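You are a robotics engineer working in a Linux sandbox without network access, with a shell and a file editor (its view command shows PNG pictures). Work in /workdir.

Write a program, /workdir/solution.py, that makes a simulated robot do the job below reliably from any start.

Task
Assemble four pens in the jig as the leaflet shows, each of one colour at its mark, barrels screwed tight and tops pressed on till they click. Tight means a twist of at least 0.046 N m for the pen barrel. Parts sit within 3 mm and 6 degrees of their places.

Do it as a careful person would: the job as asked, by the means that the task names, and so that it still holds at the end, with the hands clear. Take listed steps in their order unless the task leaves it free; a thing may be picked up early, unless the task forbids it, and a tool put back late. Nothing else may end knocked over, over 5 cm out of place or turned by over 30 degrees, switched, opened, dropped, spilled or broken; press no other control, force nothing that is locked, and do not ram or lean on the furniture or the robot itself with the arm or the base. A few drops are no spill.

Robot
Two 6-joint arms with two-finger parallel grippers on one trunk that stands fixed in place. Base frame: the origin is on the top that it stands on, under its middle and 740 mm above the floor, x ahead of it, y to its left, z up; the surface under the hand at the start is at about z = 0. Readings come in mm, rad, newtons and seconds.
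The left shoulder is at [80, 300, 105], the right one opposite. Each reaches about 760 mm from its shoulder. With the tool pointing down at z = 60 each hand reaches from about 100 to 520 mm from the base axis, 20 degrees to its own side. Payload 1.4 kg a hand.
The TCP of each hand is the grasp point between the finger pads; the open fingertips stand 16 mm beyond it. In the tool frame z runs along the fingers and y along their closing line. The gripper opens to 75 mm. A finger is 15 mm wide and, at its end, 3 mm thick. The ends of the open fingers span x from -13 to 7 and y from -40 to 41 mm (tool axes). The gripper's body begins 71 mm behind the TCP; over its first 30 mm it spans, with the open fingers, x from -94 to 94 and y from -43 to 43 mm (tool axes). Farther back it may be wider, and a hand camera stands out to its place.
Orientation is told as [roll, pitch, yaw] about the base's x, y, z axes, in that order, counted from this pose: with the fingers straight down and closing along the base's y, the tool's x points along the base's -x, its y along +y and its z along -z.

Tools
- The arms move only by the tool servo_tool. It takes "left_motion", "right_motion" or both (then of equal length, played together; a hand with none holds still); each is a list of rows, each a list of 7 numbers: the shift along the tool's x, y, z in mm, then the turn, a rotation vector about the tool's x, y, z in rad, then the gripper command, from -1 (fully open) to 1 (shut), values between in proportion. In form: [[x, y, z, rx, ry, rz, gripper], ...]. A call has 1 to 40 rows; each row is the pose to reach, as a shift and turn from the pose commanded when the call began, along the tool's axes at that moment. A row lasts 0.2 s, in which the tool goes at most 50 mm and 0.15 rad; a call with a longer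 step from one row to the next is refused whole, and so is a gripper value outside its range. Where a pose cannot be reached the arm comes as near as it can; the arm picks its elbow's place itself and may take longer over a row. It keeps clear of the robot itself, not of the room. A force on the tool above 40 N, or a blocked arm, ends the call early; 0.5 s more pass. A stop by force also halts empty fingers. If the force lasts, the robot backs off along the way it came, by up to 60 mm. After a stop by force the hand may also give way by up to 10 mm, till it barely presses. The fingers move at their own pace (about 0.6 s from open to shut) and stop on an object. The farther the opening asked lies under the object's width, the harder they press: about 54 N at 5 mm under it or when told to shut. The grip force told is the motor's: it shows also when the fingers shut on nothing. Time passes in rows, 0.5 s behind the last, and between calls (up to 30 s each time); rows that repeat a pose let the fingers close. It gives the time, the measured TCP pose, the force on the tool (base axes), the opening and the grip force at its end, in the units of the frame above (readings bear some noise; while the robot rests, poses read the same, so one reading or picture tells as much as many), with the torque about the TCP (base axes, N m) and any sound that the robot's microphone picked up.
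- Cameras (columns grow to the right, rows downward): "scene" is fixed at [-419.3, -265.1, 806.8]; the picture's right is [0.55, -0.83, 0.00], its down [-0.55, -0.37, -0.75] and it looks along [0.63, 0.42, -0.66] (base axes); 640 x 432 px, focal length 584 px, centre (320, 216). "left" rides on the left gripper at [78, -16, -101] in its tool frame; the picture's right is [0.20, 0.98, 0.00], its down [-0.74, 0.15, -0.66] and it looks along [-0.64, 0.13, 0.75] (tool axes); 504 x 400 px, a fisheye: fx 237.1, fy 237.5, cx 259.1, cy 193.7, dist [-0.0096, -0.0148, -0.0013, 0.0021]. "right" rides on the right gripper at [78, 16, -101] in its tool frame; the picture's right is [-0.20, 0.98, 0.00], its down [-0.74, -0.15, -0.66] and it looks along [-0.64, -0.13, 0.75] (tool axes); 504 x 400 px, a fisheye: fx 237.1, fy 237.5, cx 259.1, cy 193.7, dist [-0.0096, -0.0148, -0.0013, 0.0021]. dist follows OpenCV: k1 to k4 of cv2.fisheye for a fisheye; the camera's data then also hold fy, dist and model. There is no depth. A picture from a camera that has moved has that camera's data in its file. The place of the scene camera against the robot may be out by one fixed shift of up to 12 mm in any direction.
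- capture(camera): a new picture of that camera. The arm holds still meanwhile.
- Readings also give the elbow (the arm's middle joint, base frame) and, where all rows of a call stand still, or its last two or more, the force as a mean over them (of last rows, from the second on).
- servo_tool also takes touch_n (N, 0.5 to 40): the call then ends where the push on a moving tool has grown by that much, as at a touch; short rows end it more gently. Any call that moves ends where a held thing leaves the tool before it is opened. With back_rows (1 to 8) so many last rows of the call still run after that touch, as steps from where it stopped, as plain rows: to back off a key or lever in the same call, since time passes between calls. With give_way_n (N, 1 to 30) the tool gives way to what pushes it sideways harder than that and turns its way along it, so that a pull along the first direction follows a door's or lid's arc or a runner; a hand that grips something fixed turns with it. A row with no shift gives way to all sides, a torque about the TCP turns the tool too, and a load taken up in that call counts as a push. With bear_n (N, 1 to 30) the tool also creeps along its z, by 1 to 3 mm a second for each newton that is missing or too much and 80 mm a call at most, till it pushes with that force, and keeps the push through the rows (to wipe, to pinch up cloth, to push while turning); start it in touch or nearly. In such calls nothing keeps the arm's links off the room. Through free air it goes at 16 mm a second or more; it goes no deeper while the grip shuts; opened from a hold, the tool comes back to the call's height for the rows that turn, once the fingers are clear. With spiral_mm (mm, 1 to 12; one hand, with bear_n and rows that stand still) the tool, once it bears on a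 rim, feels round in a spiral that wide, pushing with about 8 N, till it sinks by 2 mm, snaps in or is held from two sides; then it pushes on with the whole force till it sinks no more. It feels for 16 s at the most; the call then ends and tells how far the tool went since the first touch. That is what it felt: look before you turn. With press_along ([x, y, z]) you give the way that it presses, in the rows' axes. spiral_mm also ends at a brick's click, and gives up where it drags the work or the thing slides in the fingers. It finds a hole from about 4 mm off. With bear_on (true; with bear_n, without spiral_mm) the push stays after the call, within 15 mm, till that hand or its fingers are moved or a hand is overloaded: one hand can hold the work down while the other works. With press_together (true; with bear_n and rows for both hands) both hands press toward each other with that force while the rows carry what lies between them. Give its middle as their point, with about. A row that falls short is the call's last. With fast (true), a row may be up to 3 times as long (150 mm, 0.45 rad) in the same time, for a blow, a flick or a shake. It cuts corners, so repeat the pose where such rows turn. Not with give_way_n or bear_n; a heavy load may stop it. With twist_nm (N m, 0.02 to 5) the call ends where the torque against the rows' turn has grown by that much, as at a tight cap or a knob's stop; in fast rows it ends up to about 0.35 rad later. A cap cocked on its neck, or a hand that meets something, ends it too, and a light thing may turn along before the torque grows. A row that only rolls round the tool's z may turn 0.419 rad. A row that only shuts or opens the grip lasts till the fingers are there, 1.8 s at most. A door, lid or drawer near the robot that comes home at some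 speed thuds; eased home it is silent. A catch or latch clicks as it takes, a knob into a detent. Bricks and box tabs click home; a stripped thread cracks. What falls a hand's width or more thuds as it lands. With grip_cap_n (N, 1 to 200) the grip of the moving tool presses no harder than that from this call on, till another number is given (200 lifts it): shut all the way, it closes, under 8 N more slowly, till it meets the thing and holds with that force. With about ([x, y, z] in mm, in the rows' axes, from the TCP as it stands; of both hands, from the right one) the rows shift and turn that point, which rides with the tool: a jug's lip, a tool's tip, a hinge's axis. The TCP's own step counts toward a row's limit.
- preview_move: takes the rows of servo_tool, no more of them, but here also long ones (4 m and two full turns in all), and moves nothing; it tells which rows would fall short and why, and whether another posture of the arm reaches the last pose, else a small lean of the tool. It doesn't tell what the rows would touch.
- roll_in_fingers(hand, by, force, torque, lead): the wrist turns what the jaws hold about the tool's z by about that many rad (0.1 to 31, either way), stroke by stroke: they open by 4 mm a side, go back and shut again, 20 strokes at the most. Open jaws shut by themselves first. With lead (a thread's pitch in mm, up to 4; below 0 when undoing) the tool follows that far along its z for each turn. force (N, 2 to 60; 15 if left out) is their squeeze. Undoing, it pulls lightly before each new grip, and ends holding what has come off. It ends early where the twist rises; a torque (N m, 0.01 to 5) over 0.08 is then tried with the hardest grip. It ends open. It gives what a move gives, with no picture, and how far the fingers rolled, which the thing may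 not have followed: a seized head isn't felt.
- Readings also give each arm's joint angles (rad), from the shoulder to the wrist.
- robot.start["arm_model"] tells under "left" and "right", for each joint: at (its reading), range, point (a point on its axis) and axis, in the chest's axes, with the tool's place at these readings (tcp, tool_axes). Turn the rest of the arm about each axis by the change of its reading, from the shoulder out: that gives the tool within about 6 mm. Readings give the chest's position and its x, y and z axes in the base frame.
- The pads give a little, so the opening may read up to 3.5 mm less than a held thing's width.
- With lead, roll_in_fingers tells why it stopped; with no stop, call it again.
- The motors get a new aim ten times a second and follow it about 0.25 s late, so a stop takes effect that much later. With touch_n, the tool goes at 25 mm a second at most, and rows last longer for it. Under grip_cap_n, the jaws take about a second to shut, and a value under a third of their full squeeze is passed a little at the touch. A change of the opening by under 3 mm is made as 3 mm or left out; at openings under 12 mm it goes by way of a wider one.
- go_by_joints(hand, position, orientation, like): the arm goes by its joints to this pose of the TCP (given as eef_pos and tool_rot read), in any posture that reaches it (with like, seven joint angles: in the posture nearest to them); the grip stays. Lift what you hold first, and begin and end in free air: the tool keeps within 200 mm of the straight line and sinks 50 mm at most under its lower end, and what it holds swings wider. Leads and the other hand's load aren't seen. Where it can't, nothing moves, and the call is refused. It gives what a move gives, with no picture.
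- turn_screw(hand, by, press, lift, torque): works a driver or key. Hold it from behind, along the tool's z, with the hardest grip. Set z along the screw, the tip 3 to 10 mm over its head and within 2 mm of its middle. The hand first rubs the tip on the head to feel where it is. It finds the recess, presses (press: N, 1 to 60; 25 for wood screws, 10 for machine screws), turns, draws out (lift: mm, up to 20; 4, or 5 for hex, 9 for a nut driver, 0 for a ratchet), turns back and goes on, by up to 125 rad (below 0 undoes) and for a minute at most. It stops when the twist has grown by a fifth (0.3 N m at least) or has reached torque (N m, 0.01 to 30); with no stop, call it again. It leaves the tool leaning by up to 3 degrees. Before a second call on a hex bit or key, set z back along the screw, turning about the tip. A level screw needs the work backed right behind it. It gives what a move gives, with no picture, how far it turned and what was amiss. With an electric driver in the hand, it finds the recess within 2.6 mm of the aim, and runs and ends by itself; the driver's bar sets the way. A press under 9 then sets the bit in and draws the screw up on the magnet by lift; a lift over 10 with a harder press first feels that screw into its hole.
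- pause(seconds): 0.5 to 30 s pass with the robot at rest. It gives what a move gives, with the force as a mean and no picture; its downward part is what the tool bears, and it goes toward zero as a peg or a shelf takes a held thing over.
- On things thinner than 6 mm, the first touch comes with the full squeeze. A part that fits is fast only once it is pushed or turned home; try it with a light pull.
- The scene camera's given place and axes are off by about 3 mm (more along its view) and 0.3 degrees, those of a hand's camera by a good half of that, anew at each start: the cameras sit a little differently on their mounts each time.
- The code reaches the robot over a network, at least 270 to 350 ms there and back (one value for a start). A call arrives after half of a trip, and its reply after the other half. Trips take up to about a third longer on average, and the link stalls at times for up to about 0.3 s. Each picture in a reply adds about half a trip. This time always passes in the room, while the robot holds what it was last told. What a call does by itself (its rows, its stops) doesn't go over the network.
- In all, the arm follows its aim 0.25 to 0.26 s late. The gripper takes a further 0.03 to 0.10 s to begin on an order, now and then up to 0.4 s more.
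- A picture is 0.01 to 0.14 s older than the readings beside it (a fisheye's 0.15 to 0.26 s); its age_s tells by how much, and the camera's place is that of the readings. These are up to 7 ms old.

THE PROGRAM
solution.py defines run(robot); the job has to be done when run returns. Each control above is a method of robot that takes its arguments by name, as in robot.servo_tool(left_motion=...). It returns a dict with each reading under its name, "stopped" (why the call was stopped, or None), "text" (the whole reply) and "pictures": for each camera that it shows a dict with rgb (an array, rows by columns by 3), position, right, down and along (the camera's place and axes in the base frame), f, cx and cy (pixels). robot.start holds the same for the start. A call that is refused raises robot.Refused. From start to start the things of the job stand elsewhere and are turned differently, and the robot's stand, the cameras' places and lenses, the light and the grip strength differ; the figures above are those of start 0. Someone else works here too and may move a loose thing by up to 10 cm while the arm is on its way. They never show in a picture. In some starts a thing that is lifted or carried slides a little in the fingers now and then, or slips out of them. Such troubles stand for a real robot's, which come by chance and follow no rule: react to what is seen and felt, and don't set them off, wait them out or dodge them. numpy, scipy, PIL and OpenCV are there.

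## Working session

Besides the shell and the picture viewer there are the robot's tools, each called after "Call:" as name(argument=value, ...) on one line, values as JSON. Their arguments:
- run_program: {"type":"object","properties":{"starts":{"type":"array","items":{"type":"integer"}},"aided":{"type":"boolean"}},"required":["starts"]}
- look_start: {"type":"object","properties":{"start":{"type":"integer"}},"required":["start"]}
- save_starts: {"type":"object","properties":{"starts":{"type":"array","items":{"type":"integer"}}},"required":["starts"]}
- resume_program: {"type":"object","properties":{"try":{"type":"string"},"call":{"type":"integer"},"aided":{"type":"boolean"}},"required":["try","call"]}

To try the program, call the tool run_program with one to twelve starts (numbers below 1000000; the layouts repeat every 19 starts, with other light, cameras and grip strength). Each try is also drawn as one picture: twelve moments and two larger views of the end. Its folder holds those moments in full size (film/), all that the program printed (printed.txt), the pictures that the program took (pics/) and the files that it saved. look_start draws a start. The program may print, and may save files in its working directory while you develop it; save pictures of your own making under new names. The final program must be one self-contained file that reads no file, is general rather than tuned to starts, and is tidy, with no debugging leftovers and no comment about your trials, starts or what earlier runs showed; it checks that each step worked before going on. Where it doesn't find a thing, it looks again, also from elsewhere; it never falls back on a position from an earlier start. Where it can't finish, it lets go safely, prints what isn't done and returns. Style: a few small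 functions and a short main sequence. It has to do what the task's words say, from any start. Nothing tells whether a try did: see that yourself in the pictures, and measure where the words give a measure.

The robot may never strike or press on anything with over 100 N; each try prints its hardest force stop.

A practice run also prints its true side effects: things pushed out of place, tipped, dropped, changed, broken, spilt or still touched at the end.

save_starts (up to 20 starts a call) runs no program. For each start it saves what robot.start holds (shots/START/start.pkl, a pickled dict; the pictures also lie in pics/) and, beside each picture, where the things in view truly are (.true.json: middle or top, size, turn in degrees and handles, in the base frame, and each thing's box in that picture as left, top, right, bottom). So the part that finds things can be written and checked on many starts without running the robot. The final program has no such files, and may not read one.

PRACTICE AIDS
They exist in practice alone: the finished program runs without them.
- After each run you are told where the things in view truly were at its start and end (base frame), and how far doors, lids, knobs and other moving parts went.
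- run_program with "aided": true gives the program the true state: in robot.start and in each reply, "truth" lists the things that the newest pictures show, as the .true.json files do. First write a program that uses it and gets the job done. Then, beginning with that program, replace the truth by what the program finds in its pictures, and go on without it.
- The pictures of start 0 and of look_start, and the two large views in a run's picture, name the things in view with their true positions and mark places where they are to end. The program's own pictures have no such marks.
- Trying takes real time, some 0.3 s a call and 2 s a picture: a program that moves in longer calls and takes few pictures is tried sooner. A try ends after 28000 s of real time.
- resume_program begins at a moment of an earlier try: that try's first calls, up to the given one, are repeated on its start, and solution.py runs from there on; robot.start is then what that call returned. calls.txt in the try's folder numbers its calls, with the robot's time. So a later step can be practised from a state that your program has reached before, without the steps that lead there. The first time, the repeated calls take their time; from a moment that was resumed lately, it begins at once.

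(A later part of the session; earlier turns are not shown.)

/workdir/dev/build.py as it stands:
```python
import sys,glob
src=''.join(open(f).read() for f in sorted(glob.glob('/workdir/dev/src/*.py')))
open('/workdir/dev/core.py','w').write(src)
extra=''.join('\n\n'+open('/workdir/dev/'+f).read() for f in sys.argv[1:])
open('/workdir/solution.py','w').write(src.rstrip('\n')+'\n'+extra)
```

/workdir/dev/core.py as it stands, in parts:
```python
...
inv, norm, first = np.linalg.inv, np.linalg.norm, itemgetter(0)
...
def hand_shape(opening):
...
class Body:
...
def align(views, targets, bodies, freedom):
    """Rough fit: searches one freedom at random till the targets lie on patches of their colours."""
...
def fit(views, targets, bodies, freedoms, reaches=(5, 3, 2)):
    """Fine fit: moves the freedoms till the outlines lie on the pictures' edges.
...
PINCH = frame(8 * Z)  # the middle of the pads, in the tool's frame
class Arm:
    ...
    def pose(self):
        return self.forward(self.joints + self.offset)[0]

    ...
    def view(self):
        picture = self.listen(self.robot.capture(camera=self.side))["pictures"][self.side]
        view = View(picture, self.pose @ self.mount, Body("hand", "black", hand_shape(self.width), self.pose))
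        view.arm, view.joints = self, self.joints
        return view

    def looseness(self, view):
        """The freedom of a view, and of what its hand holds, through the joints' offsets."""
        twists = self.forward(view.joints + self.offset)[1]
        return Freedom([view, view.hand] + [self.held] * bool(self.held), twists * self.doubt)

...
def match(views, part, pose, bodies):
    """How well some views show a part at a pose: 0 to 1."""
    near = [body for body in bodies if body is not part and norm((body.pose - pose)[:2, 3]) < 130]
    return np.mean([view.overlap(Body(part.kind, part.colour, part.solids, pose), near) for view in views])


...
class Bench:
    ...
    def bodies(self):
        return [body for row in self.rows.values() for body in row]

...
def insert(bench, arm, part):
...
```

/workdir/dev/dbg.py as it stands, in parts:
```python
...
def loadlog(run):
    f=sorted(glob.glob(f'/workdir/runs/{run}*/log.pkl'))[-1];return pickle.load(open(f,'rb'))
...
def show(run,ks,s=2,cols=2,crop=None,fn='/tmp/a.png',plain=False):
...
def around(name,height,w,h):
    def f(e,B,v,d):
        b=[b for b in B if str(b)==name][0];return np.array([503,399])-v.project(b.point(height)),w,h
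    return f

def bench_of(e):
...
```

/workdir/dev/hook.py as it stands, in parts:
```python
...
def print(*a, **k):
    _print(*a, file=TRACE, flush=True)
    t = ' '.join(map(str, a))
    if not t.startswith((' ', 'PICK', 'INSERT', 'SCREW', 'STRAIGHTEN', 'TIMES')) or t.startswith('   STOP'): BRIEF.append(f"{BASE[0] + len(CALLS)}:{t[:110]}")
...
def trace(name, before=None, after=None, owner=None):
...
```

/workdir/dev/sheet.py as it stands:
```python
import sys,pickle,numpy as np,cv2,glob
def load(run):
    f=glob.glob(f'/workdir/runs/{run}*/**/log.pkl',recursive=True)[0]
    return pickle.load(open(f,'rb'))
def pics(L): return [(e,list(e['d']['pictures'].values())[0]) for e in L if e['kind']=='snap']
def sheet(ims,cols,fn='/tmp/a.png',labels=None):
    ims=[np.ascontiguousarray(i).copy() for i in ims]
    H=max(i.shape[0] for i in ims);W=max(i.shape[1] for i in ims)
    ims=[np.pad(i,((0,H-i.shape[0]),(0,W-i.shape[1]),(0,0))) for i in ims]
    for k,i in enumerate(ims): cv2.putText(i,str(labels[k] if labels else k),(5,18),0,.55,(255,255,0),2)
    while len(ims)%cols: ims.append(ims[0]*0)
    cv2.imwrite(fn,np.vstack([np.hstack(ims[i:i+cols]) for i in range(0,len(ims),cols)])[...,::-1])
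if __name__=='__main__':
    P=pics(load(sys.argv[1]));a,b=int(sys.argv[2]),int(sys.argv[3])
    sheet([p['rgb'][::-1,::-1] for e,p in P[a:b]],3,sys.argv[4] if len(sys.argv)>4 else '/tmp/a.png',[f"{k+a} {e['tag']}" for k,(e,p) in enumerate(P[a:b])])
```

```bash
cd /workdir/dev && cat src/2_vision.py && cat dbg.py
```

```text
# ---------------------------------------------------------------- pictures

def colour_labels(rgb, strict=1.0):
    """Each pixel's index in COLOURS, or -1. Less strict, it takes pale and shiny ones too."""
    image = cv2.GaussianBlur(rgb.astype(np.float32), (0, 0), 0.8) + 4
    grey = image.mean(2)
    image /= np.median(image[grey > np.percentile(grey, 65)], axis=0)
    r, g, b = image.transpose(2, 0, 1)
    labels = np.full(grey.shape, -1)
    labels[image.max(2) < 0.42 ** strict] = 3
    labels[(b > 1.35 ** strict * g) & (b > 1.5 ** strict * r) & (b > 0.15)] = 0
    labels[(r > 1.7 ** strict * g) & (r > 1.6 ** strict * b) & (r > 0.2)] = 1
    labels[(g > 1.35 ** strict * r) & (g > 1.2 ** strict * b) & (g > 0.12)] = 2
    return labels


def lookup(labels, pixels):
    return map_coordinates(labels, pixels.T[::-1], order=0, mode="nearest")


def silhouette(points, eye, spacing):
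    """Points along the outline of a convex solid as seen from eye, and their directions."""
    rays = points - eye
    ahead = rays.mean(0) / norm(rays.mean(0))
    across = np.cross(ahead, (0.3, 0.5, 0.81))
    flat = np.c_[rays @ across, rays @ np.cross(ahead, across)] / (rays @ ahead)[:, None]
    corners = points[cv2.convexHull((1000 * flat).astype(np.float32), returnPoints=False).ravel()]
    sides = np.roll(corners, -1, axis=0) - corners
    lengths = norm(sides, axis=1)
    ends = np.r_[0, np.cumsum(lengths)]
    marks = np.arange(spacing / 2, ends[-1], spacing)
    side = np.searchsorted(ends, marks) - 1
    directions = sides[side] / lengths[side, None]
    return corners[side] + directions * (marks - ends[side])[:, None], directions


class View:
    """A fisheye picture, with the pose of its camera and the hand that carries it."""

    def __init__(self, picture, pose, hand):
        self.picture, self.pose, self.hand = picture, pose, hand
        self.focal = np.array([picture["f"], picture["fy"]])
        self.centre = np.array([picture["cx"], picture["cy"]])
        self.lens = np.r_[picture["dist"][::-1], 1]
        self.ink = cv2.GaussianBlur(picture["rgb"].astype(np.float32), (0, 0), 0.6).min(2)
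        self.labels, self.tints = colour_labels(picture["rgb"]), colour_labels(picture["rgb"], 0.55)

    def project(self, points):
        local = apply(inv(self.pose), points)
        radius = norm(local[..., :2], axis=-1, keepdims=True) + 1e-9
        angle = np.arctan2(radius, local[..., 2:])
        bent = angle * np.polyval(self.lens, np.minimum(angle, 1.5) ** 2)
        return local[..., :2] / radius * bent * self.focal + self.centre

    def rays(self, pixels):
        flat = (pixels - self.centre) / self.focal
        angle = bent = norm(flat, axis=-1, keepdims=True) + 1e-9
        for _ in range(8):
            angle = bent / np.polyval(self.lens, angle ** 2)
        return np.c_[flat / bent * np.sin(angle), np.cos(angle)] @ self.pose[:3, :3].T

    def drop(self, pixels, height):
        """Where the rays through these pixels cross a level plane."""
        rays = self.rays(pixels)
        return self.pose[:3, 3] + rays * (height - self.pose[2, 3]) / rays[:, 2:]

    def inside(self, pixels, margin=6):
        size = np.array(self.ink.shape[::-1])
        return (((pixels > margin) & (pixels < size - 1 - margin)).all(-1)
                & (norm(pixels - self.centre, axis=-1) < 246 - margin))

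    def crossings(self, points, body, solid, margin=0):
        """Where the lines from the camera (0) to some points (1) enter and leave a solid."""
        eye, ends = apply(inv(body.pose), self.pose[:3, 3]), apply(inv(body.pose), points)
        slope = (ends - eye) @ solid.planes[:, :3].T + 1e-9
        cross = (margin - solid.planes[:, :3] @ eye - solid.planes[:, 3]) / slope
        return np.where(slope < 0, cross, 0).max(1, initial=0), np.where(slope > 0, cross, np.inf).min(1)

    def visible(self, points, owners, bodies):
        """Which points of their (body, solid) owners show, with nothing in front and nothing dark behind."""
        clear = self.inside(self.project(points))
        for body in dict.fromkeys([*bodies, self.hand]):
            own = owners[:, 0] == id(body)
            for solid in body.solids:
                enter, leave = self.crossings(points, body, solid, np.where(own & (not solid.dark), -0.3, 0.8)[:, None])
                clear &= (enter >= np.minimum(leave, 3 if solid.dark else 1)) | (own & (owners[:, 1] == id(solid)))
        return clear

    def overlap(self, part, bodies):
        """Of the pixels that the model or the picture gives to a part, the share that both do."""
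        corners = self.project(apply(part.pose, np.vstack([solid.points for solid in part.solids])))
        (left, top), (right, bottom) = np.clip([corners.min(0) - 6, corners.max(0) + 6], 0, 2 * self.centre).round()
        pixels = np.mgrid[left:right, top:bottom].reshape(2, -1).T
        pixels = pixels[self.inside(pixels)]
        points = self.pose[:3, 3] + self.rays(pixels)
        depth, shown = np.full(len(pixels), np.inf), np.zeros(len(pixels))
        for body in dict.fromkeys([part, *bodies, self.hand]):
            for solid in body.solids:
                enter, leave = self.crossings(points, body, solid)
                nearer = enter < np.minimum(leave, depth)
                depth[nearer] = enter[nearer]
                shown[nearer] = solid.dark if body is part else -(solid.dark or body.kind == "hand")
        seen = (lookup(self.labels, pixels) == COLOURS.index(part.colour)) & (shown >= 0)
        return (seen & (shown > 0)).sum() / max((seen | (shown > 0)).sum(), 1)

    def features(self, targets, bodies, outline):
        """Visible points of the targets' dark solids, on their outlines or inside them."""
        found = []
        for k, body in enumerate(targets):
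            for solid in (s for s in body.solids if s.dark):
                corners = apply(body.pose, solid.points)
                points, directions = silhouette(corners, self.pose[:3, 3], 1.5 if outline else 8)
                if not outline:
                    points = 0.5 * points + 0.5 * corners.mean(0)
                found += [(p, d, k, (id(body), id(solid))) for p, d in zip(points, directions)]
        points, directions, index, owners = map(np.array, zip(*found))
        keep = self.visible(points, owners, bodies)
        return points[keep], directions[keep], index[keep]

    def edges(self, targets, bodies, reach):
        """Looks across the expected outlines for the step from a part to what is behind it."""
        points, directions, index = self.features(targets, bodies, outline=True)
        pixels = self.project(points)
        along = self.project(points + 0.01 * directions) - pixels
        along /= norm(along, axis=1, keepdims=True) + 1e-12
        outward = along[:, ::-1] * (1, -1)
        offsets = np.arange(-reach - 1.5, reach + 1.6, 0.5)
        line = pixels[:, None] + outward[:, None] * offsets[:, None]
        ink = np.mean([map_coordinates(self.ink, (line + k * along[:, None]).T[::-1], order=1).T
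                       for k in (-1, 0, 1)], axis=0)
        rise = ink[:, 4:] - ink[:, :-4]
        peak = np.argmax(rise[:, 1:-1], axis=1) + 1
        a, b, c = (rise[np.arange(len(rise)), peak + k] for k in (-1, 0, 1))
        offset = offsets[2:-2][peak] + 0.25 * (a - c) / np.minimum(a - 2 * b + c, -1e-6)
        pixels = pixels + outward * np.clip(offset, -reach, reach)[:, None]
        colours = np.array([COLOURS.index(body.colour) for body in targets])[index]
        good = ((b > 10) & (b >= a) & (b >= c) & (lookup(self.tints, pixels - 1.5 * outward) == colours)
                & (lookup(self.labels, pixels + 2.5 * outward) != colours))
        local = np.array([inv(body.pose) for body in targets])[index]
        local = np.einsum("nij,nj->ni", local, np.c_[points, np.ones(len(points))])
        return index[good], local[good], pixels[good], outward[good]

    def sensitivity(self, points, index, targets, freedoms):
        """Pixel shift of each point for one sigma of each freedom."""
        pixels = self.project(points)
        slope = np.stack([self.project(points + 0.01 * a) - pixels for a in (X, Y, Z)], -1) / 0.01
        wrench = np.concatenate([np.cross(points[:, None], slope), slope], -1)
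        signs = [np.array([(t in f.members) - (self in f.members) for t in targets]) for f in freedoms]
        return np.concatenate([wrench @ f.twists * sign[index, None, None]
                               for f, sign in zip(freedoms, signs)], -1)

    def distances(self):
        """For each colour, how far each pixel lies from its patches; below zero within them."""
        def spread(mask):
            return cv2.distanceTransform(mask.astype(np.uint8), cv2.DIST_L2, 5)
        return np.array([np.minimum(spread(self.labels != k), 10) - np.minimum(spread(self.labels == k), 2)
                         for k in range(4)])


def advance(freedoms, step):
    for freedom in freedoms:
        freedom.move(step[:len(freedom.amount)])
        step = step[len(freedom.amount):]


def align(views, targets, bodies, freedom):
    """Rough fit: searches one freedom at random till the targets lie on patches of their colours."""
    colours = np.array([COLOURS.index(body.colour) for body in targets])
    marks = []
    for view in views:
        points, _, index = view.features(targets, bodies, outline=False)
        marks.append((view.project(points), view.sensitivity(points, index, targets, [freedom]),
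                      colours[index], view.distances()))
    random = np.random.default_rng(0)
    best = np.zeros((1, len(freedom.amount)))
    for spread in 1.3 * 0.6 ** np.arange(6):
        trials = best[random.integers(len(best), size=800)]
        trials = np.r_[best, trials + spread * random.normal(size=trials.shape)]
        cost = 2 * ((freedom.amount + trials) ** 2).sum(1)
        for pixels, slopes, colour, distances in marks:
            column, row = np.moveaxis(pixels[..., None] + slopes @ trials.T, 1, 0)
            layer = np.broadcast_to(colour[:, None], row.shape)
            cost += map_coordinates(distances, [layer, row, column], order=1, mode="nearest").sum(0)
        best = trials[np.argsort(cost)[:12]]
    freedom.move(best[0])


def fit(views, targets, bodies, freedoms, reaches=(5, 3, 2)):
    """Fine fit: moves the freedoms till the outlines lie on the pictures' edges.

    Returns how many edge points bear out each target."""
    for reach in reaches:
        edges = [view.edges(targets, bodies, reach) for view in views]
        for _ in range(4):
            poses = np.array([body.pose for body in targets])
            slopes, misses = [], []
            for view, (index, local, pixels, outward) in zip(views, edges):
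                points = np.einsum("nij,nj->ni", poses[index], local)[:, :3]
                slope = view.sensitivity(points, index, targets, freedoms)
                slopes.append(np.einsum("ni,nik->nk", outward, slope))
                misses.append(((pixels - view.project(points)) * outward).sum(1))
            slopes, misses = np.vstack(slopes), np.concatenate(misses)
            slopes = np.c_[slopes, np.full(len(misses), 0.2)]  # blur widens or narrows all outlines
            weighted = slopes.T * 2 / (1 + (4 * misses / reach) ** 2)
            amounts = np.concatenate([f.amount for f in freedoms] + [[0]])
            advance(freedoms, np.linalg.solve(weighted @ slopes + np.eye(len(amounts)),
                                              weighted @ misses - amounts))
    index = np.concatenate([e[0] for e in edges])
    return dict(zip(targets, np.bincount(index, np.exp(-(misses / 0.8) ** 2), len(targets))))

from core import *
import pickle,time,glob
from sheet import sheet
np.set_printoptions(suppress=True,linewidth=200,precision=2)
class Fake:
    def __init__(s,start): s.start=start
def overlay(v,bodies,s=3,hand=True,targets=None):
    im=cv2.resize((255*(v.picture['rgb']/255.)**.75).astype('uint8'),None,fx=s,fy=s,interpolation=cv2.INTER_CUBIC)
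    B=list(dict.fromkeys(list(bodies)+[v.hand]*hand))
    for b in B:
        for so in b.solids:
            V=apply(b.pose,so.points)
            P,_=silhouette(V,v.pose[:3,3],1.0)
            ok=v.visible(P,np.tile([id(b),id(so)],(len(P),1)),bodies)
            for p in (v.project(P[ok])+.5)*s-.5: cv2.circle(im,(int(round(p[0])),int(round(p[1]))),0,(255,255,0) if so.dark else (0,255,255),-1)
    return im[::-1,::-1]
def viewof(arm,pic):
    arm.robot.capture=lambda camera:{'pictures':{camera:pic}}
    return arm.view()
def loadlog(run):
    f=sorted(glob.glob(f'/workdir/runs/{run}*/log.pkl'))[-1];return pickle.load(open(f,'rb'))
def restore(e):
    B=[Body(kind,c,FIXTURES[k] if kind=='fixture' else SHAPES[kind],p) for k,kind,c,p in e['bodies']]
    V=[View(v['picture'],v['pose'],Body('hand','black',hand_shape(v['width']),v['hand'])) for v in e['views']]
    return B,V
def show(run,ks,s=2,cols=2,crop=None,fn='/tmp/a.png',plain=False):
    L=loadlog(run)['log'] if isinstance(run,str) else run;ims=[];lab=[]
    for k in ks:
        e=L[k];B,V=restore(e)
        for v,d in zip(V,e['views']):
            im=overlay(v,[] if plain else B+([w.hand for w in V] if len(V)<3 else []),s,hand=not plain)
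            if crop is not None:
                if callable(crop): c,w,h=crop(e,B,v,d)
                else: c,w,h=np.array(crop[:2]),crop[2],crop[3]
                im=cv2.getRectSubPix(np.ascontiguousarray(im),(int(w*s),int(h*s)),tuple(map(float,np.array(c)*s)))
            ims.append(im);lab.append(f"{k} {e['tag']} {d['side']}")
    sheet(ims,cols,fn,lab)
def around(name,height,w,h):
    def f(e,B,v,d):
        b=[b for b in B if str(b)==name][0];return np.array([503,399])-v.project(b.point(height)),w,h
    return f

def bench_of(e):
    b = Bench.__new__(Bench); b.rows = {}
    for row, kind, c, p in e['bodies']:
        b.rows.setdefault(row, []).append(Body(kind, c, FIXTURES[row] if kind == 'fixture' else SHAPES[kind], p.copy()))
    b.pens = {c: [b.part(kind, c) for kind in pen] for c, pen in e['pens'].items()}
    b.wobbles = {}
    for c, fs in e['wobbles'].items():
        b.wobbles[c] = [Freedom(m, f[0].T) for m, f in zip((b.pens[c], b.pens[c][-1:]), fs)]
        for w, f in zip(b.wobbles[c], fs): w.amount = f[1].copy()
    b.arms = []
    import copy
    pics={v['side']:v['picture'] for v in e['views']}
    for d in e['arms']:
        a = Arm.__new__(Arm); vars(a).update(copy.deepcopy(d)); a.robot = Fake(None); a.reply = {}
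        a.robot.capture=lambda camera:{'pictures':{camera:pics[camera]}}
        a.held = next((x for x in b.bodies if str(x) == d['held']), None); b.arms.append(a)
    b.eyes=[b.arms[v['side']=='right'] for v in e['views']]
    return b
```

```bash
cd /workdir/dev && python3 build.py >/dev/null; cat > /tmp/s1.py <<'E'
import sys; sys.path.insert(0,'/workdir/dev')
from dbg import *
L=loadlog('020_start67')['log']
show(L,[121,122,123,124],s=5,cols=4,crop=around('black top',28,70,100),plain=False)
E
python3 /tmp/s1.py
```

```text
(no output)
```

View /tmp/a.png

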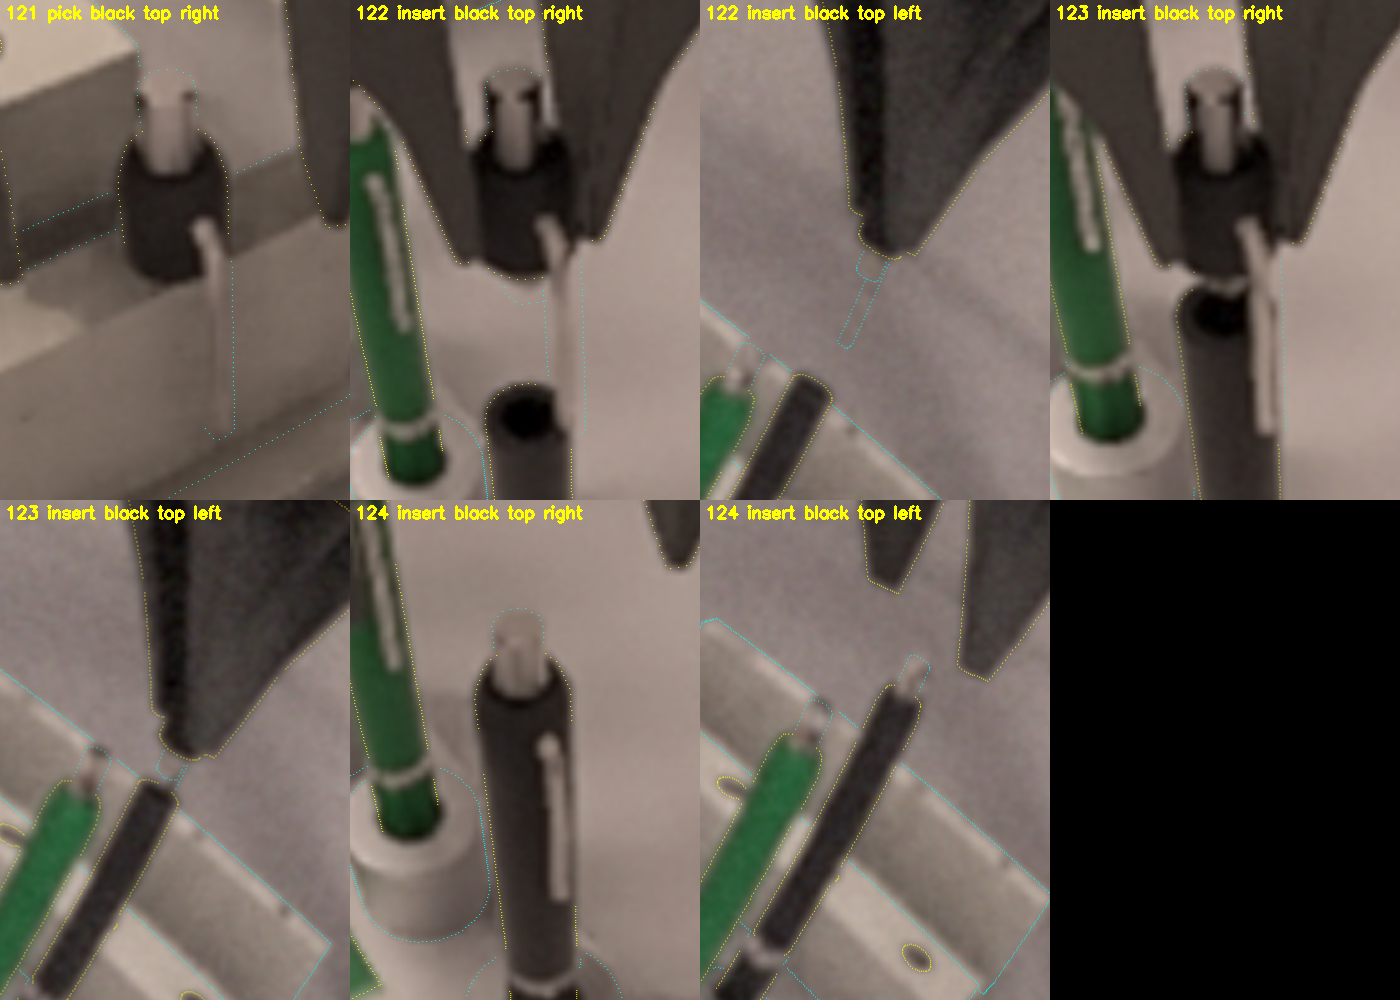

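```bash
cd /workdir && ls runs/020_start67 | head -20; ls runs | wc -l; python3 - <<'E'
import json,glob
f=sorted(glob.glob('/workdir/shots/0/**/*scene*.true.json',recursive=True))[0]
d=json.load(open(f))
for t in (d if isinstance(d,list) else d.get('things',d)): print(str(t)[:220])
E
cat /tmp/hold.py; python3 /tmp/hold.py 019 | tail -30 | cut -c1-200
```

```text
calls.txt
film
film.png
log.pkl
pics
printed.txt
solution.py
trace.txt
trouble_507_scene.png
trouble_508_left.png
trouble_509_right.png
67
{'name': 'pen grip', 'centre': [305.0, 205.0, 33.0], 'size': [13.0, 15.0, 60.0], 'yaw': -90.0, 'tilt': 0, 'foot_top_z': [3.0, 63.0], 'box': [321, 211, 329, 227]}
{'name': 'ink refill', 'centre': [254.0, 264.0, 52.0], 'size': [6.0, 6.0, 98.0], 'yaw': -90.0, 'tilt': 1, 'foot_top_z': [3.0, 101.0], 'box': [283, 200, 287, 229]}
{'name': 'pen grip', 'centre': [205.0, 205.0, 33.0], 'size': [13.0, 15.0, 60.0], 'yaw': -80.0, 'tilt': 0, 'foot_top_z': [3.0, 63.0], 'box': [292, 240, 300, 257]}
{'name': 'ink refill', 'centre': [354.0, 264.0, 52.0], 'size': [6.0, 6.0, 98.0], 'yaw': -90.0, 'tilt': 1, 'foot_top_z': [3.0, 101.0], 'box': [313, 173, 316, 202]}
{'name': 'pen grip', 'centre': [355.0, 205.0, 33.0], 'size': [13.0, 15.0, 60.0], 'yaw': -70.0, 'tilt': 0, 'foot_top_z': [3.0, 63.0], 'box': [335, 197, 342, 213]}
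{'name': 'pen grip', 'centre': [255.0, 205.0, 33.0], 'size': [13.0, 15.0, 60.0], 'yaw': -60.0, 'tilt': 0, 'foot_top_z': [3.0, 63.0], 'box': [307, 225, 314, 242]}
{'name': 'ink refill', 'centre': [304.0, 264.0, 52.0], 'size': [6.0, 6.0, 98.0], 'yaw': -90.0, 'tilt': 1, 'foot_top_z': [3.0, 101.0], 'box': [298, 186, 302, 215]}
{'name': 'pen barrel', 'centre': [355.0, -160.0, 38.0], 'size': [14.0, 14.0, 70.0], 'yaw': -90.0, 'tilt': 0, 'foot_top_z': [3.0, 73.0], 'box': [508, 264, 521, 287]}
{'name': 'pen top', 'centre': [205.0, -232.0, 42.0], 'size': [17.0, 13.0, 54.0], 'yaw': -90.0, 'tilt': 0, 'foot_top_z': [15.0, 69.0], 'box': [519, 345, 531, 370]}
{'name': 'pen barrel', 'centre': [255.0, -160.0, 38.0], 'size': [14.0, 14.0, 70.0], 'yaw': -90.0, 'tilt': 0, 'foot_top_z': [3.0, 73.0], 'box': [486, 301, 500, 325]}
{'name': 'pen top', 'centre': [305.0, -232.0, 42.0], 'size': [17.0, 13.0, 54.0], 'yaw': -90.0, 'tilt': 0, 'foot_top_z': [15.0, 69.0], 'box': [539, 303, 550, 328]}
{'name': 'pen barrel', 'centre': [305.0, -160.0, 38.0], 'size': [14.0, 14.0, 70.0], 'yaw': -90.0, 'tilt': 0, 'foot_top_z': [3.0, 73.0], 'box': [497, 282, 510, 305]}
{'name': 'pen top', 'centre': [255.0, -232.0, 42.0], 'size': [17.0, 13.0, 54.0], 'yaw': -90.0, 'tilt': 0, 'foot_top_z': [15.0, 69.0], 'box': [529, 324, 541, 348]}
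{'name': 'pen barrel', 'centre': [205.0, -160.0, 38.0], 'size': [14.0, 14.0, 70.0], 'yaw': -90.0, 'tilt': 0, 'foot_top_z': [3.0, 73.0], 'box': [475, 321, 488, 345]}
{'name': 'pen top', 'centre': [355.0, -232.0, 42.0], 'size': [17.0, 13.0, 54.0], 'yaw': -90.0, 'tilt': 0, 'foot_top_z': [15.0, 69.0], 'box': [548, 284, 559, 308]}
{'name': 'large thumb nut', 'centre': [280.0, 430.0, 16.0], 'size': [25.0, 25.0, 15.0], 'yaw': 90.0, 'tilt': 0, 'foot_top_z': [8.0, 23.0]}
import sys;sys.path.insert(0,'/workdir/dev')
from dbg import *
import core
H={'grip':30,'refill':49,'barrel':35,'top':27}
def cases(runs,every):
    for run in runs:
        L=loadlog(run)['log'];n=0
        for k,e in enumerate(L):
            if e['tag'].startswith('insert') and any(a['held']!='None' for a in e['arms']):
                n+=1
                if n%every==0: yield run,k,e
rng=np.random.default_rng(0);R={}
for run,k,e in cases(sys.argv[2:],int(sys.argv[1])):
    out=[]
    b=bench_of(e);arm=next(a for a in b.arms if a.held);part=arm.held;p0=part.point(H[part.kind]);n0=part.point(RECIPES[part.kind].nose)
    T=[t for v in e['views'] for t in v['truth'] or [] if part.kind in t['name']]
    if not T or abs(min(T,key=lambda t:norm(np.array(t["centre"])-p0+(8,0,0)))["centre"][2]-p0[2])>6: continue
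    tz=min(T,key=lambda t:norm(np.array(t['centre'])-p0+(8,0,0)))['centre'][2]
    for d in (0,rng.choice([-9,-5,5,9])):
        b=bench_of(e);arm=next(a for a in b.arms if a.held);part=arm.held
        arm.hold=frame((rng.normal()*.7,0,0))@arm.hold@frame(d*Z);b.look(b.eyes,part.colour)
        out+=[part.point(H[part.kind])[2]-tz,norm((part.point(RECIPES[part.kind].nose)-n0)[:2])]
    R.setdefault(part.kind,[]).append([p0[2]-tz]+out)
    if max(abs(out[0]),abs(out[2]))>3 or max(out[1],out[3])>2: print(run,k,part,np.array(R[part.kind][-1]),d,flush=True)
for k,r in R.items(): print(k,len(r),np.mean(r,0),np.std(r,0))
```

```bash
cd /workdir && cat > /tmp/slide.py <<'E'
import re,sys,glob,numpy as np
for d in sorted(sum((glob.glob(f'/workdir/runs/{r}_*') for r in sys.argv[1:]),[])):
    out=[];contact=False
    try: f=open(d+'/trace.txt')
    except: continue
    for l in f:
        m=re.match(r'(PICK|INSERT) (\w+ \w+)',l)
        if m: name=m[2];contact=False
        if 'lower' in l: contact=True
        m=re.search(r'look (\d+).* hold \[(.*?)\] \[(.*?)\]',l)
        if m and not contact:
            h=np.array(m[2].split(),float)
            if abs(h[2])>2.6 or abs(h[0])>2.8: out.append((name,m[1],h.round(1).tolist()))
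    print(d[-14:],out)
E
python3 /tmp/slide.py 017 019 020 | cut -c1-250; cat runs/020_start67/printed.txt; head -5 runs/020_start67/calls.txt
```

```text
ns/017_start13 [('blue grip', '20', [-0.1, -0.1, -2.6])]
ns/017_start19 [('black grip', '3', [-1.8, -0.0, -2.9]), ('green grip', '9', [-0.8, -0.2, -3.7]), ('green grip', '10', [-0.7, -0.2, -3.4])]
ns/017_start21 []
ns/017_start22 []
ns/017_start25 [('black grip', '4', [-1.3, -0.0, -2.7]), ('blue grip', '20', [-1.7, -0.0, -2.7]), ('blue grip', '21', [-1.9, -0.1, -3.4]), ('red refill', '37', [-0.4, -0.2, 3.3]), ('red refill', '38', [-0.6, -0.2, 3.0])]
ns/017_start27 [('blue barrel', '60', [1.8, 0.5, -2.6]), ('blue barrel', '61', [1.6, 0.5, -2.9]), ('blue barrel', '63', [2.1, 0.4, -2.6]), ('blue barrel', '64', [2.3, 0.4, -2.8]), ('blue barrel', '65', [2.4, 0.4, -3.0]), ('blue barrel', '67', [2.4, 0
ns/017_start28 [('black grip', '3', [-0.4, -0.1, -3.3]), ('black grip', '4', [-0.9, -0.1, -2.7]), ('blue grip', '19', [0.6, -0.0, -2.8]), ('blue grip', '22', [0.3, -0.1, -2.7]), ('blue grip', '23', [0.1, -0.1, -2.8]), ('blue barrel', '56', [1.2, 0.5,
ns/017_start29 [('blue barrel', '47', [-0.0, 0.2, -2.8]), ('blue barrel', '52', [0.7, 0.3, -3.8]), ('blue barrel', '53', [0.7, 0.3, -3.7]), ('red barrel', '59', [1.4, 0.1, -3.1]), ('red barrel', '60', [2.2, 0.2, -3.6])]
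ns/017_start31 [('black grip', '3', [-2.2, -0.1, -2.8]), ('black grip', '4', [-3.0, -0.1, -3.3]), ('black grip', '5', [-3.4, -0.1, -2.7]), ('blue grip', '21', [-1.3, -0.2, -3.3]), ('blue grip', '22', [-1.5, -0.2, -2.9]), ('blue barrel', '54', [1.1, 0
ns/017_start33 [('black grip', '3', [-2.3, -0.1, -3.3]), ('black grip', '4', [-2.4, -0.1, -3.2]), ('blue grip', '20', [-0.6, -0.1, -3.0]), ('green barrel', '65', [1.4, 0.1, -3.1]), ('green barrel', '66', [2.2, 0.2, -4.2]), ('green top', '106', [2.9, 
ns/019_start22 [('blue barrel', '47', [2.1, 0.0, 4.6]), ('blue barrel', '48', [2.0, 0.1, 3.3]), ('blue barrel', '49', [1.8, 0.1, 2.9])]
ns/019_start25 []
ns/019_start27 [('blue barrel', '48', [-0.2, -0.0, 3.0]), ('blue barrel', '49', [-0.4, -0.0, 2.8]), ('blue barrel', '50', [-0.2, -0.0, 2.8])]
ns/019_start28 [('blue barrel', '48', [2.2, -0.0, 4.4]), ('blue barrel', '49', [2.5, -0.0, 3.9]), ('blue barrel', '50', [2.5, -0.0, 4.1])]
ns/019_start29 [('blue barrel', '47', [2.3, 0.0, 2.6])]
ns/019_start31 [('black grip', '5', [-1.9, -0.1, -2.7]), ('blue barrel', '51', [2.2, 0.0, 4.1]), ('blue barrel', '52', [2.2, -0.1, 3.8]), ('blue barrel', '53', [2.5, -0.1, 4.1])]
ns/019_start40 [('green grip', '10', [0.4, -0.1, -2.8]), ('blue barrel', '50', [2.5, 0.0, 4.6]), ('blue barrel', '51', [2.6, 0.0, 4.5])]
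ns/019_start41 [('blue barrel', '49', [1.9, -0.0, 3.5]), ('blue barrel', '50', [2.0, -0.0, 3.5]), ('blue barrel', '51', [2.0, -0.0, 3.3]), ('green top', '120', [1.1, 0.0, -2.7])]
ns/019_start44 [('red top', '103', [1.1, 0.1, -2.6])]
ns/019_start45 [('blue barrel', '49', [1.3, -0.1, 3.5]), ('blue barrel', '50', [1.5, -0.0, 3.2]), ('blue barrel', '51', [1.5, -0.0, 3.0]), ('blue barrel', '52', [1.5, -0.0, 3.1])]
ns/019_start50 [('green grip', '11', [-0.9, -0.2, -3.1])]
ns/019_start51 []
ns/020_start25 []
ns/020_start27 []
ns/020_start28 [('black grip', '3', [-1.7, -0.1, -2.9]), ('black grip', '4', [-2.0, -0.1, -2.8]), ('blue barrel', '50', [4.4, -0.0, 8.7]), ('blue barrel', '51', [4.6, -0.1, 8.1]), ('blue barrel', '52', [4.6, -0.1, 8.2])]
ns/020_start45 [('blue barrel', '60', [2.5, -0.0, 4.6]), ('blue barrel', '61', [2.7, -0.0, 4.6]), ('blue barrel', '62', [2.9, -0.0, 4.5]), ('blue barrel', '63', [3.0, 0.0, 4.6])]
ns/020_start60 [('blue barrel', '53', [2.2, -0.0, 4.3]), ('blue barrel', '54', [2.3, -0.0, 4.3]), ('blue barrel', '55', [2.5, 0.0, 4.0])]
ns/020_start62 [('blue barrel', '61', [-0.4, 0.1, 2.7])]
ns/020_start63 []
ns/020_start66 [('blue barrel', '57', [2.8, -0.0, 4.3]), ('blue barrel', '58', [2.9, -0.0, 4.0]), ('blue barrel', '59', [3.0, -0.0, 3.8])]
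ns/020_start67 [('blue barrel', '47', [1.8, -0.0, 4.4]), ('blue barrel', '48', [1.6, -0.0, 3.7]), ('blue barrel', '49', [1.7, -0.0, 4.3])]
ns/020_start69 [('blue refill', '52', [-0.5, -0.3, 2.9]), ('blue refill', '53', [-1.0, -0.3, 2.7]), ('blue barrel', '61', [3.3, 0.0, 6.2]), ('blue barrel', '62', [3.1, -0.0, 6.0]), ('blue barrel', '63', [3.0, 0.1, 4.7])]
ns/020_start70 [('blue barrel', '59', [0.6, -0.2, -2.8]), ('blue barrel', '60', [0.8, -0.3, -2.7])]
ns/020_start71 [('black grip', '4', [-1.6, 0.0, -2.8]), ('blue barrel', '55', [1.8, -0.0, 3.9]), ('blue barrel', '56', [1.8, -0.0, 3.7]), ('blue barrel', '57', [1.7, -0.1, 3.7])]
280:   STOP servo_tool stopped in row 3 (right hand): it sank and bears again, or is held from two sides; the comm; 506:blue top: the right arm cannot reach over [ 165. -235.]; 669:All four pens are assembled. | real 1707
1 1.5 s servo_tool
2 7.0 s servo_tool
3 7.3 s capture
4 11.4 s servo_tool
5 13.1 s servo_tool
```

```bash
cd /workdir && awk '/PICK blue barrel/{f=1} f' runs/020_start28/trace.txt | cut -c1-260 | head -32;  awk '/PICK blue barrel/{f=1} f' runs/019_start40/trace.txt | cut -c1-260 | head -22
```

```text
PICK blue barrel call 234 robot None real 709
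  plan [('right', 21, 40), ('right', 21, 68), ('right', 21, 11), ('left', 30, -40), ('right', 21, 97), ('left', 30, -68), ('left', 40, -11), ('left', 35, -97)]
  look 47 call 238 sup 58/270 miss [ 9.69 -1.08 33.22] foot 3.0 lean [0. 0.] off [-18.   3.   2.  13. -54.  -2.] sock  TRUE ([355.0, -160.0, 38.0], -90.0, 0, [3.0, 73.0])
    settle [-1.26 -0.44 -2.06] [ 1.18  0.96  6.49 -2.91  2.47  3.7 ]
  look 48 call 240 sup 33/168 miss [-2.93  0.66 -5.63] foot 3.0 lean [-0.01  0.01] off [  7.  37. -24.  35.   1.   3.] sock  TRUE ([355.0, -160.0, 38.0], -90.0, 0, [3.0, 73.0])
    settle [0.46 0.19 0.18] [ 0.85  2.   -2.95  1.37  1.42 -1.49]
  look 49 call 242 sup 36/179 miss [ 0.75 -0.34  0.25] foot 3.0 lean [-0.01  0.02] off [ 10.  45. -35.  48.   2.   3.] sock  TRUE ([355.0, -160.0, 38.0], -90.0, 0, [3.0, 73.0])
    grip (0, 25) 12.7 18.4
INSERT blue barrel call 244 robot 682.8 real 731
  look 50 call 252 sup 110/1119 miss [-9.26 -7.12 61.71] lean [0.08 0.05] hold [ 4.44 -0.05  8.69] [-0.44  0.  ] pen [0.07 0.9 ] foot 125.7 TRUE ([224.0, 98.0, 159.0], -62.0, 6, [123.0, 194.0])
    settle [-0.51 -0.15  0.02] [ 2.11 -0.23 -0.02  1.33  2.28 -2.97]
  look 51 call 255 sup 125/1133 miss [-0.25 -1.11 58.34] lean [ 0.01 -0.  ] hold [ 4.57 -0.09  8.12] [-0.44 -0.  ] pen [0.71 1.37] foot 122.3 TRUE ([230.0, 103.0, 155.0], -62.0, 0, [120.0, 190.0])
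    settle [-0.29 -0.54 -1.77] [-0.14 -3.91 12.87 -6.75 -0.89 -0.41]
  look 52 call 258 sup 113/1113 miss [ 2.25  3.09 55.36] lean [0.01 0.  ] hold [ 4.65 -0.11  8.23] [-0.44 -0.  ] pen [0.98 1.45] foot 119.3 TRUE ([233.0, 108.0, 153.0], -63.0, 0, [118.0, 188.0])
  lower 107 got 103.4 off [-0.86 -1.29] F [3.0, 7.2, 2.9] w 12.6
  lower 78 got 73.9 off [-0.79 -1.67] F [3.1, 6.5, 3.1] w 12.6
  BIAS [ 1.18 -0.55  0.  ]
    settle [ 0.19  0.24 -1.8 ] [ 0.54  6.13 -2.85  2.25  1.71 -0.86]
  look 53 call 263 sup 130/1009 miss [0.94 0.29 3.  ] lean [-0.01 -0.  ] hold [4.5  0.02 8.17] [-0.44  0.  ] pen [ 1.84 -0.25] foot 67.0 TRUE ([232.0, 104.0, 101.0], -63.0, 0, [66.0, 136.0])
  lower 55 got 63.9 off [2.27 3.59] F [-0.2, 1.0, 2.7] w 12.6
  FEEL [229.92 108.75  64.38] B
  lower 55 got 64.4 off [1.77 4.32] F [1.2, 3.4, 3.6] w 12.6
  lower 71 got 75.9 off [1.05 0.43] F [0.3, -0.7, 0.9] w 12.6
    settle [-0.19 -0.78  1.95] [ 0.45 -8.67  5.88 -3.22  1.86 -0.14]
  look 54 call 271 sup 107/970 miss [-1.22 -2.07  7.53] lean [0.02 0.03] hold [4.74 0.07 7.78] [-0.48  0.  ] pen [ 0.1  -0.67] foot 71.5 TRUE ([229.0, 103.0, 106.0], -64.0, 3, [71.0, 142.0])
    settle [-0.03 -0.08 -0.57] [-0.04 -0.11  2.29 -1.74  0.3   1.49]
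  look 55 call 274 sup 115/971 miss [ 0.45 -0.69  5.75] lean [0.01 0.  ] hold [4.61 0.04 7.53] [-0.48  0.  ] pen [ 0.49 -0.9 ] foot 69.7 TRUE ([230.0, 103.0, 104.0], -64.0, 1, [69.0, 139.0])
  lower 55 got 63.6 off [-0.14  0.51] F [0.2, -1.5, 1.6] w 12.6
  FEEL [225.94 103.95  61.43] C
  lower 55 got 59.4 off [ 0.03 -0.42] F [0.7, 2.2, 2.0] w 12.6
  lower 55 got 59.4 off [-0.31 -0.19] F [-1.2, -1.0, 0.6] w 12.6
    grip (36,) 35.6 0.1
PICK blue barrel call 235 robot None real 854
  plan [('right', 19, 40), ('right', 19, 68), ('right', 19, 11), ('right', 19, 97), ('left', 46, -40), ('left', 46, -68)]
  look 47 call 239 sup 59/299 miss [ 9.8  -1.21 34.58] foot 3.0 lean [ 0. -0.] off [-23.   3.  -8.  -7. -20.   4.] sock  TRUE ([405.0, -210.0, 38.0], -90.0, 0, [3.0, 73.0])
    settle [-1.43 -0.88 -2.05] [-0.09  1.25  5.79 -0.4   2.44 -2.66]
  look 48 call 241 sup 30/174 miss [-3.59 -0.06 -5.55] foot 3.0 lean [-0.01  0.01] off [  7.  27. -25.   7.  45.  15.] sock  TRUE ([405.0, -210.0, 38.0], -90.0, 0, [3.0, 73.0])
    settle [ 0.03 -0.28  0.37] [-0.76 -1.93  1.16 -1.21  0.74  3.06]
  look 49 call 243 sup 31/176 miss [ 0.95 -0.48  0.65] foot 3.0 lean [-0.01  0.01] off [ 12.  33. -34.  16.  50.  15.] sock  TRUE ([405.0, -210.0, 38.0], -90.0, 0, [3.0, 73.0])
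    grip (0, 25) 12.6 22.0
INSERT blue barrel call 245 robot 694.3 real 880
  look 50 call 253 sup 118/1264 miss [-4.13 -3.18 62.67] lean [0.07 0.02] hold [2.47 0.01 4.6 ] [-0.38  0.01] pen [-0.93  0.72] foot 126.7 TRUE ([278.0, 51.0, 160.0], -72.0, 5, [125.0, 196.0])
    settle [ 1.03  0.02 -1.66] [-1.52  6.37 -3.45  2.11  0.66 -2.37]
  look 51 call 256 sup 112/1255 miss [ 0.34  1.07 55.46] lean [0.01 0.  ] hold [2.56 0.   4.51] [-0.38  0.  ] pen [-0.77  0.6 ] foot 119.4 TRUE ([280.0, 55.0, 153.0], -73.0, 1, [118.0, 188.0])
  lower 107 got 104.7 off [-0.39  0.4 ] F [2.6, 3.2, 1.6] w 12.6
  lower 78 got 75.6 off [-1.22  0.94] F [1.5, 2.4, 0.5] w 12.6
  BIAS [-0.77  1.05  0.  ]
    settle [ 0.48 -0.78 -1.01] [-2.2  -0.37  4.19 -2.08 -1.21 -2.53]
  look 52 call 261 sup 131/1182 miss [ 0.29 -1.62  3.7 ] lean [-0. -0.] hold [2.56 0.11 4.53] [-0.38  0.01] pen [-1.12  0.53] foot 67.7 TRUE ([279.0, 53.0, 102.0], -73.0, 0, [67.0, 137.0])
    settle [ 0.57 -0.57 -0.73] [-1.31  1.82 -0.16  1.13  1.35 -0.33]
  look 53 call 264 sup 128/1168 miss [-0.2  -0.56  5.55] lean [ 0. -0.] hold [2.64 0.15 4.35] [-0.38  0.01] pen [-1.02  0.08] foot 69.5 TRUE ([279.0, 54.0, 104.0], -73.0, 0, [69.0, 139.0])
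  lower 55 got 64.3 off [0.52 1.41] F [-0.7, -0.2, 2.8] w 12.6
  FEEL [288.    50.55  60.5 ]
  lower 55 got 59.7 off [-1.17 -1.22] F [2.3, 3.2, 5.1] w 12.6
```

```bash
cd /workdir/dev && cat > /tmp/s1.py <<'E'
import sys; sys.path.insert(0,'/workdir/dev')
from dbg import *
L=loadlog('020_start28')['log']
show(L,[47,48],s=2,cols=2)
E
python3 /tmp/s1.py
```

```text
(no output)
```

View /tmp/a.png

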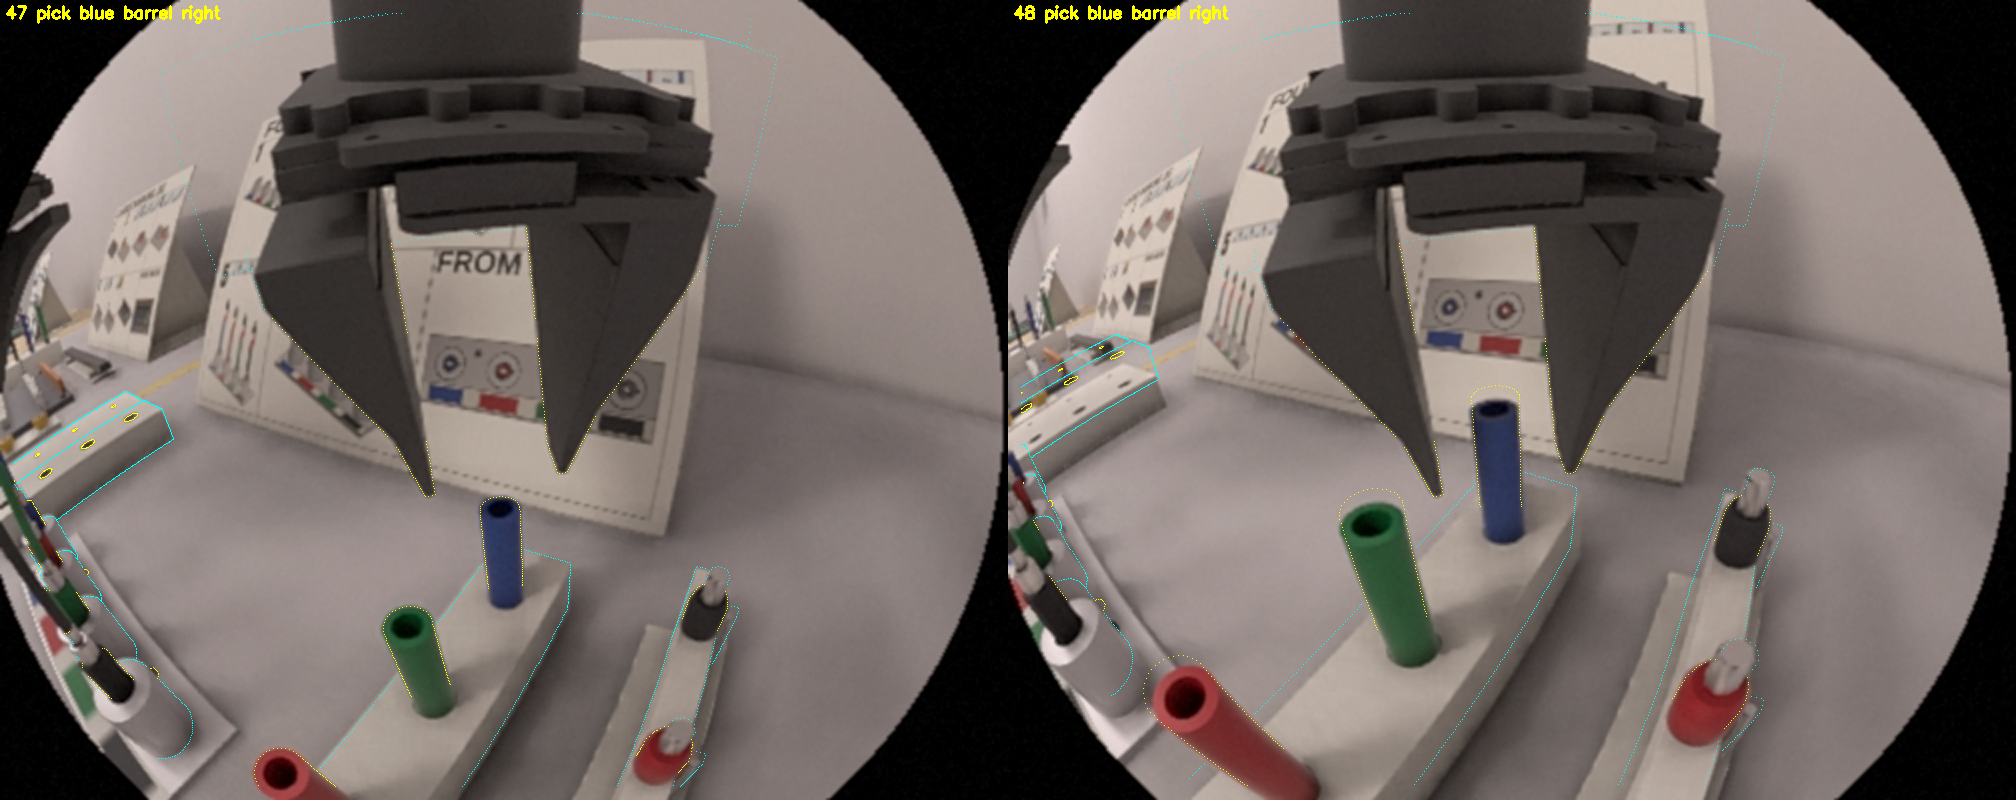

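```bash
cd /workdir/dev && cat > /tmp/al.py <<'E'
import sys; sys.path.insert(0,'/workdir/dev')
from dbg import *
import core
def trial(L,k,i,variant):
    e=L[k];b=bench_of(e);arm=b.eyes[i];prev=[a for a in L[k-1]['arms'] if a['side']==arm.side][0]
    arm.offset=prev['offset'].copy();arm.joints=e['views'][i]['joints'];arm.width=e['views'][i]['width']
    v=arm.view();bodies=b.bodies+[v.hand]
    for j,o in enumerate(e['views']):
        if j!=i: bodies.append(Body('hand','black',hand_shape(o['width']),o['hand']))
    if arm.held: arm.held.pose=v.hand.pose@arm.hold
    f=arm.looseness(v)
    T={'a':b.landmarks,'b':[x for x in b.landmarks if x.kind!='fixture'],'c':None,'d':[x for x in b.landmarks if x.kind not in('fixture','refill')]}[variant]
    if T: align([v],T,bodies,f)
    s=fit([v],b.landmarks,bodies,[f],(5,3,2))
    return sum(s.values()),(v.hand.pose@PINCH)[:3,3],norm(f.amount)
R=[]
for run in sys.argv[2:]:
    L=loadlog(run)['log']
    for k,e in enumerate(L):
        if k==0 or k%int(sys.argv[1]) or e['tag'].startswith('trouble'): continue
        for i in range(len(e['views'])):
            r=[trial(L,k,i,x) for x in 'abcd'];s=np.array([x[0] for x in r]);best=r[s.argmax()][1];d=np.array([norm(x[1]-best) for x in r])
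            R.append(np.r_[s/s.max(),d])
            if (d>1.5).any(): print(run,k,e['tag'],e['views'][i]['side'],s.round(),d.round(1),np.round([x[2] for x in r],1),flush=True)
R=np.array(R);print(len(R),R.mean(0),(R[:,4:]>1.5).sum(0))
E
(timeout 550 python3 /tmp/al.py 1 020_start28 > /tmp/al1.txt &  timeout 550 python3 /tmp/al.py 1 019_start40 > /tmp/al2.txt; wait); cat /tmp/al1.txt /tmp/al2.txt
```

```text
020_start28 6 pick green grip left [272. 272. 164. 272.] [0.  0.  4.8 0. ] [4.1 4.1 1.6 4.1]
020_start28 48 pick blue barrel right [167. 205. 205. 205.] [4.4 0.  0.  0. ] [6.5 0.7 0.7 0.7]
020_start28 95 pick red top right [402. 402.  19. 402.] [ 0.   0.  13.9  0. ] [6.4 6.4 2.  6.4]
191 [1.   1.   0.99 1.   0.02 0.01 0.11 0.01] [1 0 2 0]
019_start40 48 pick blue barrel right [175. 220. 220. 220.] [4.5 0.  0.  0. ] [6.7 0.6 0.6 0.6]
019_start40 49 pick blue barrel right [175. 194. 175. 194.] [3.7 0.  3.7 0. ] [1.3 2.8 1.2 2.8]
176 [1.   1.   1.   1.   0.05 0.   0.03 0.  ] [2 0 1 0]
```

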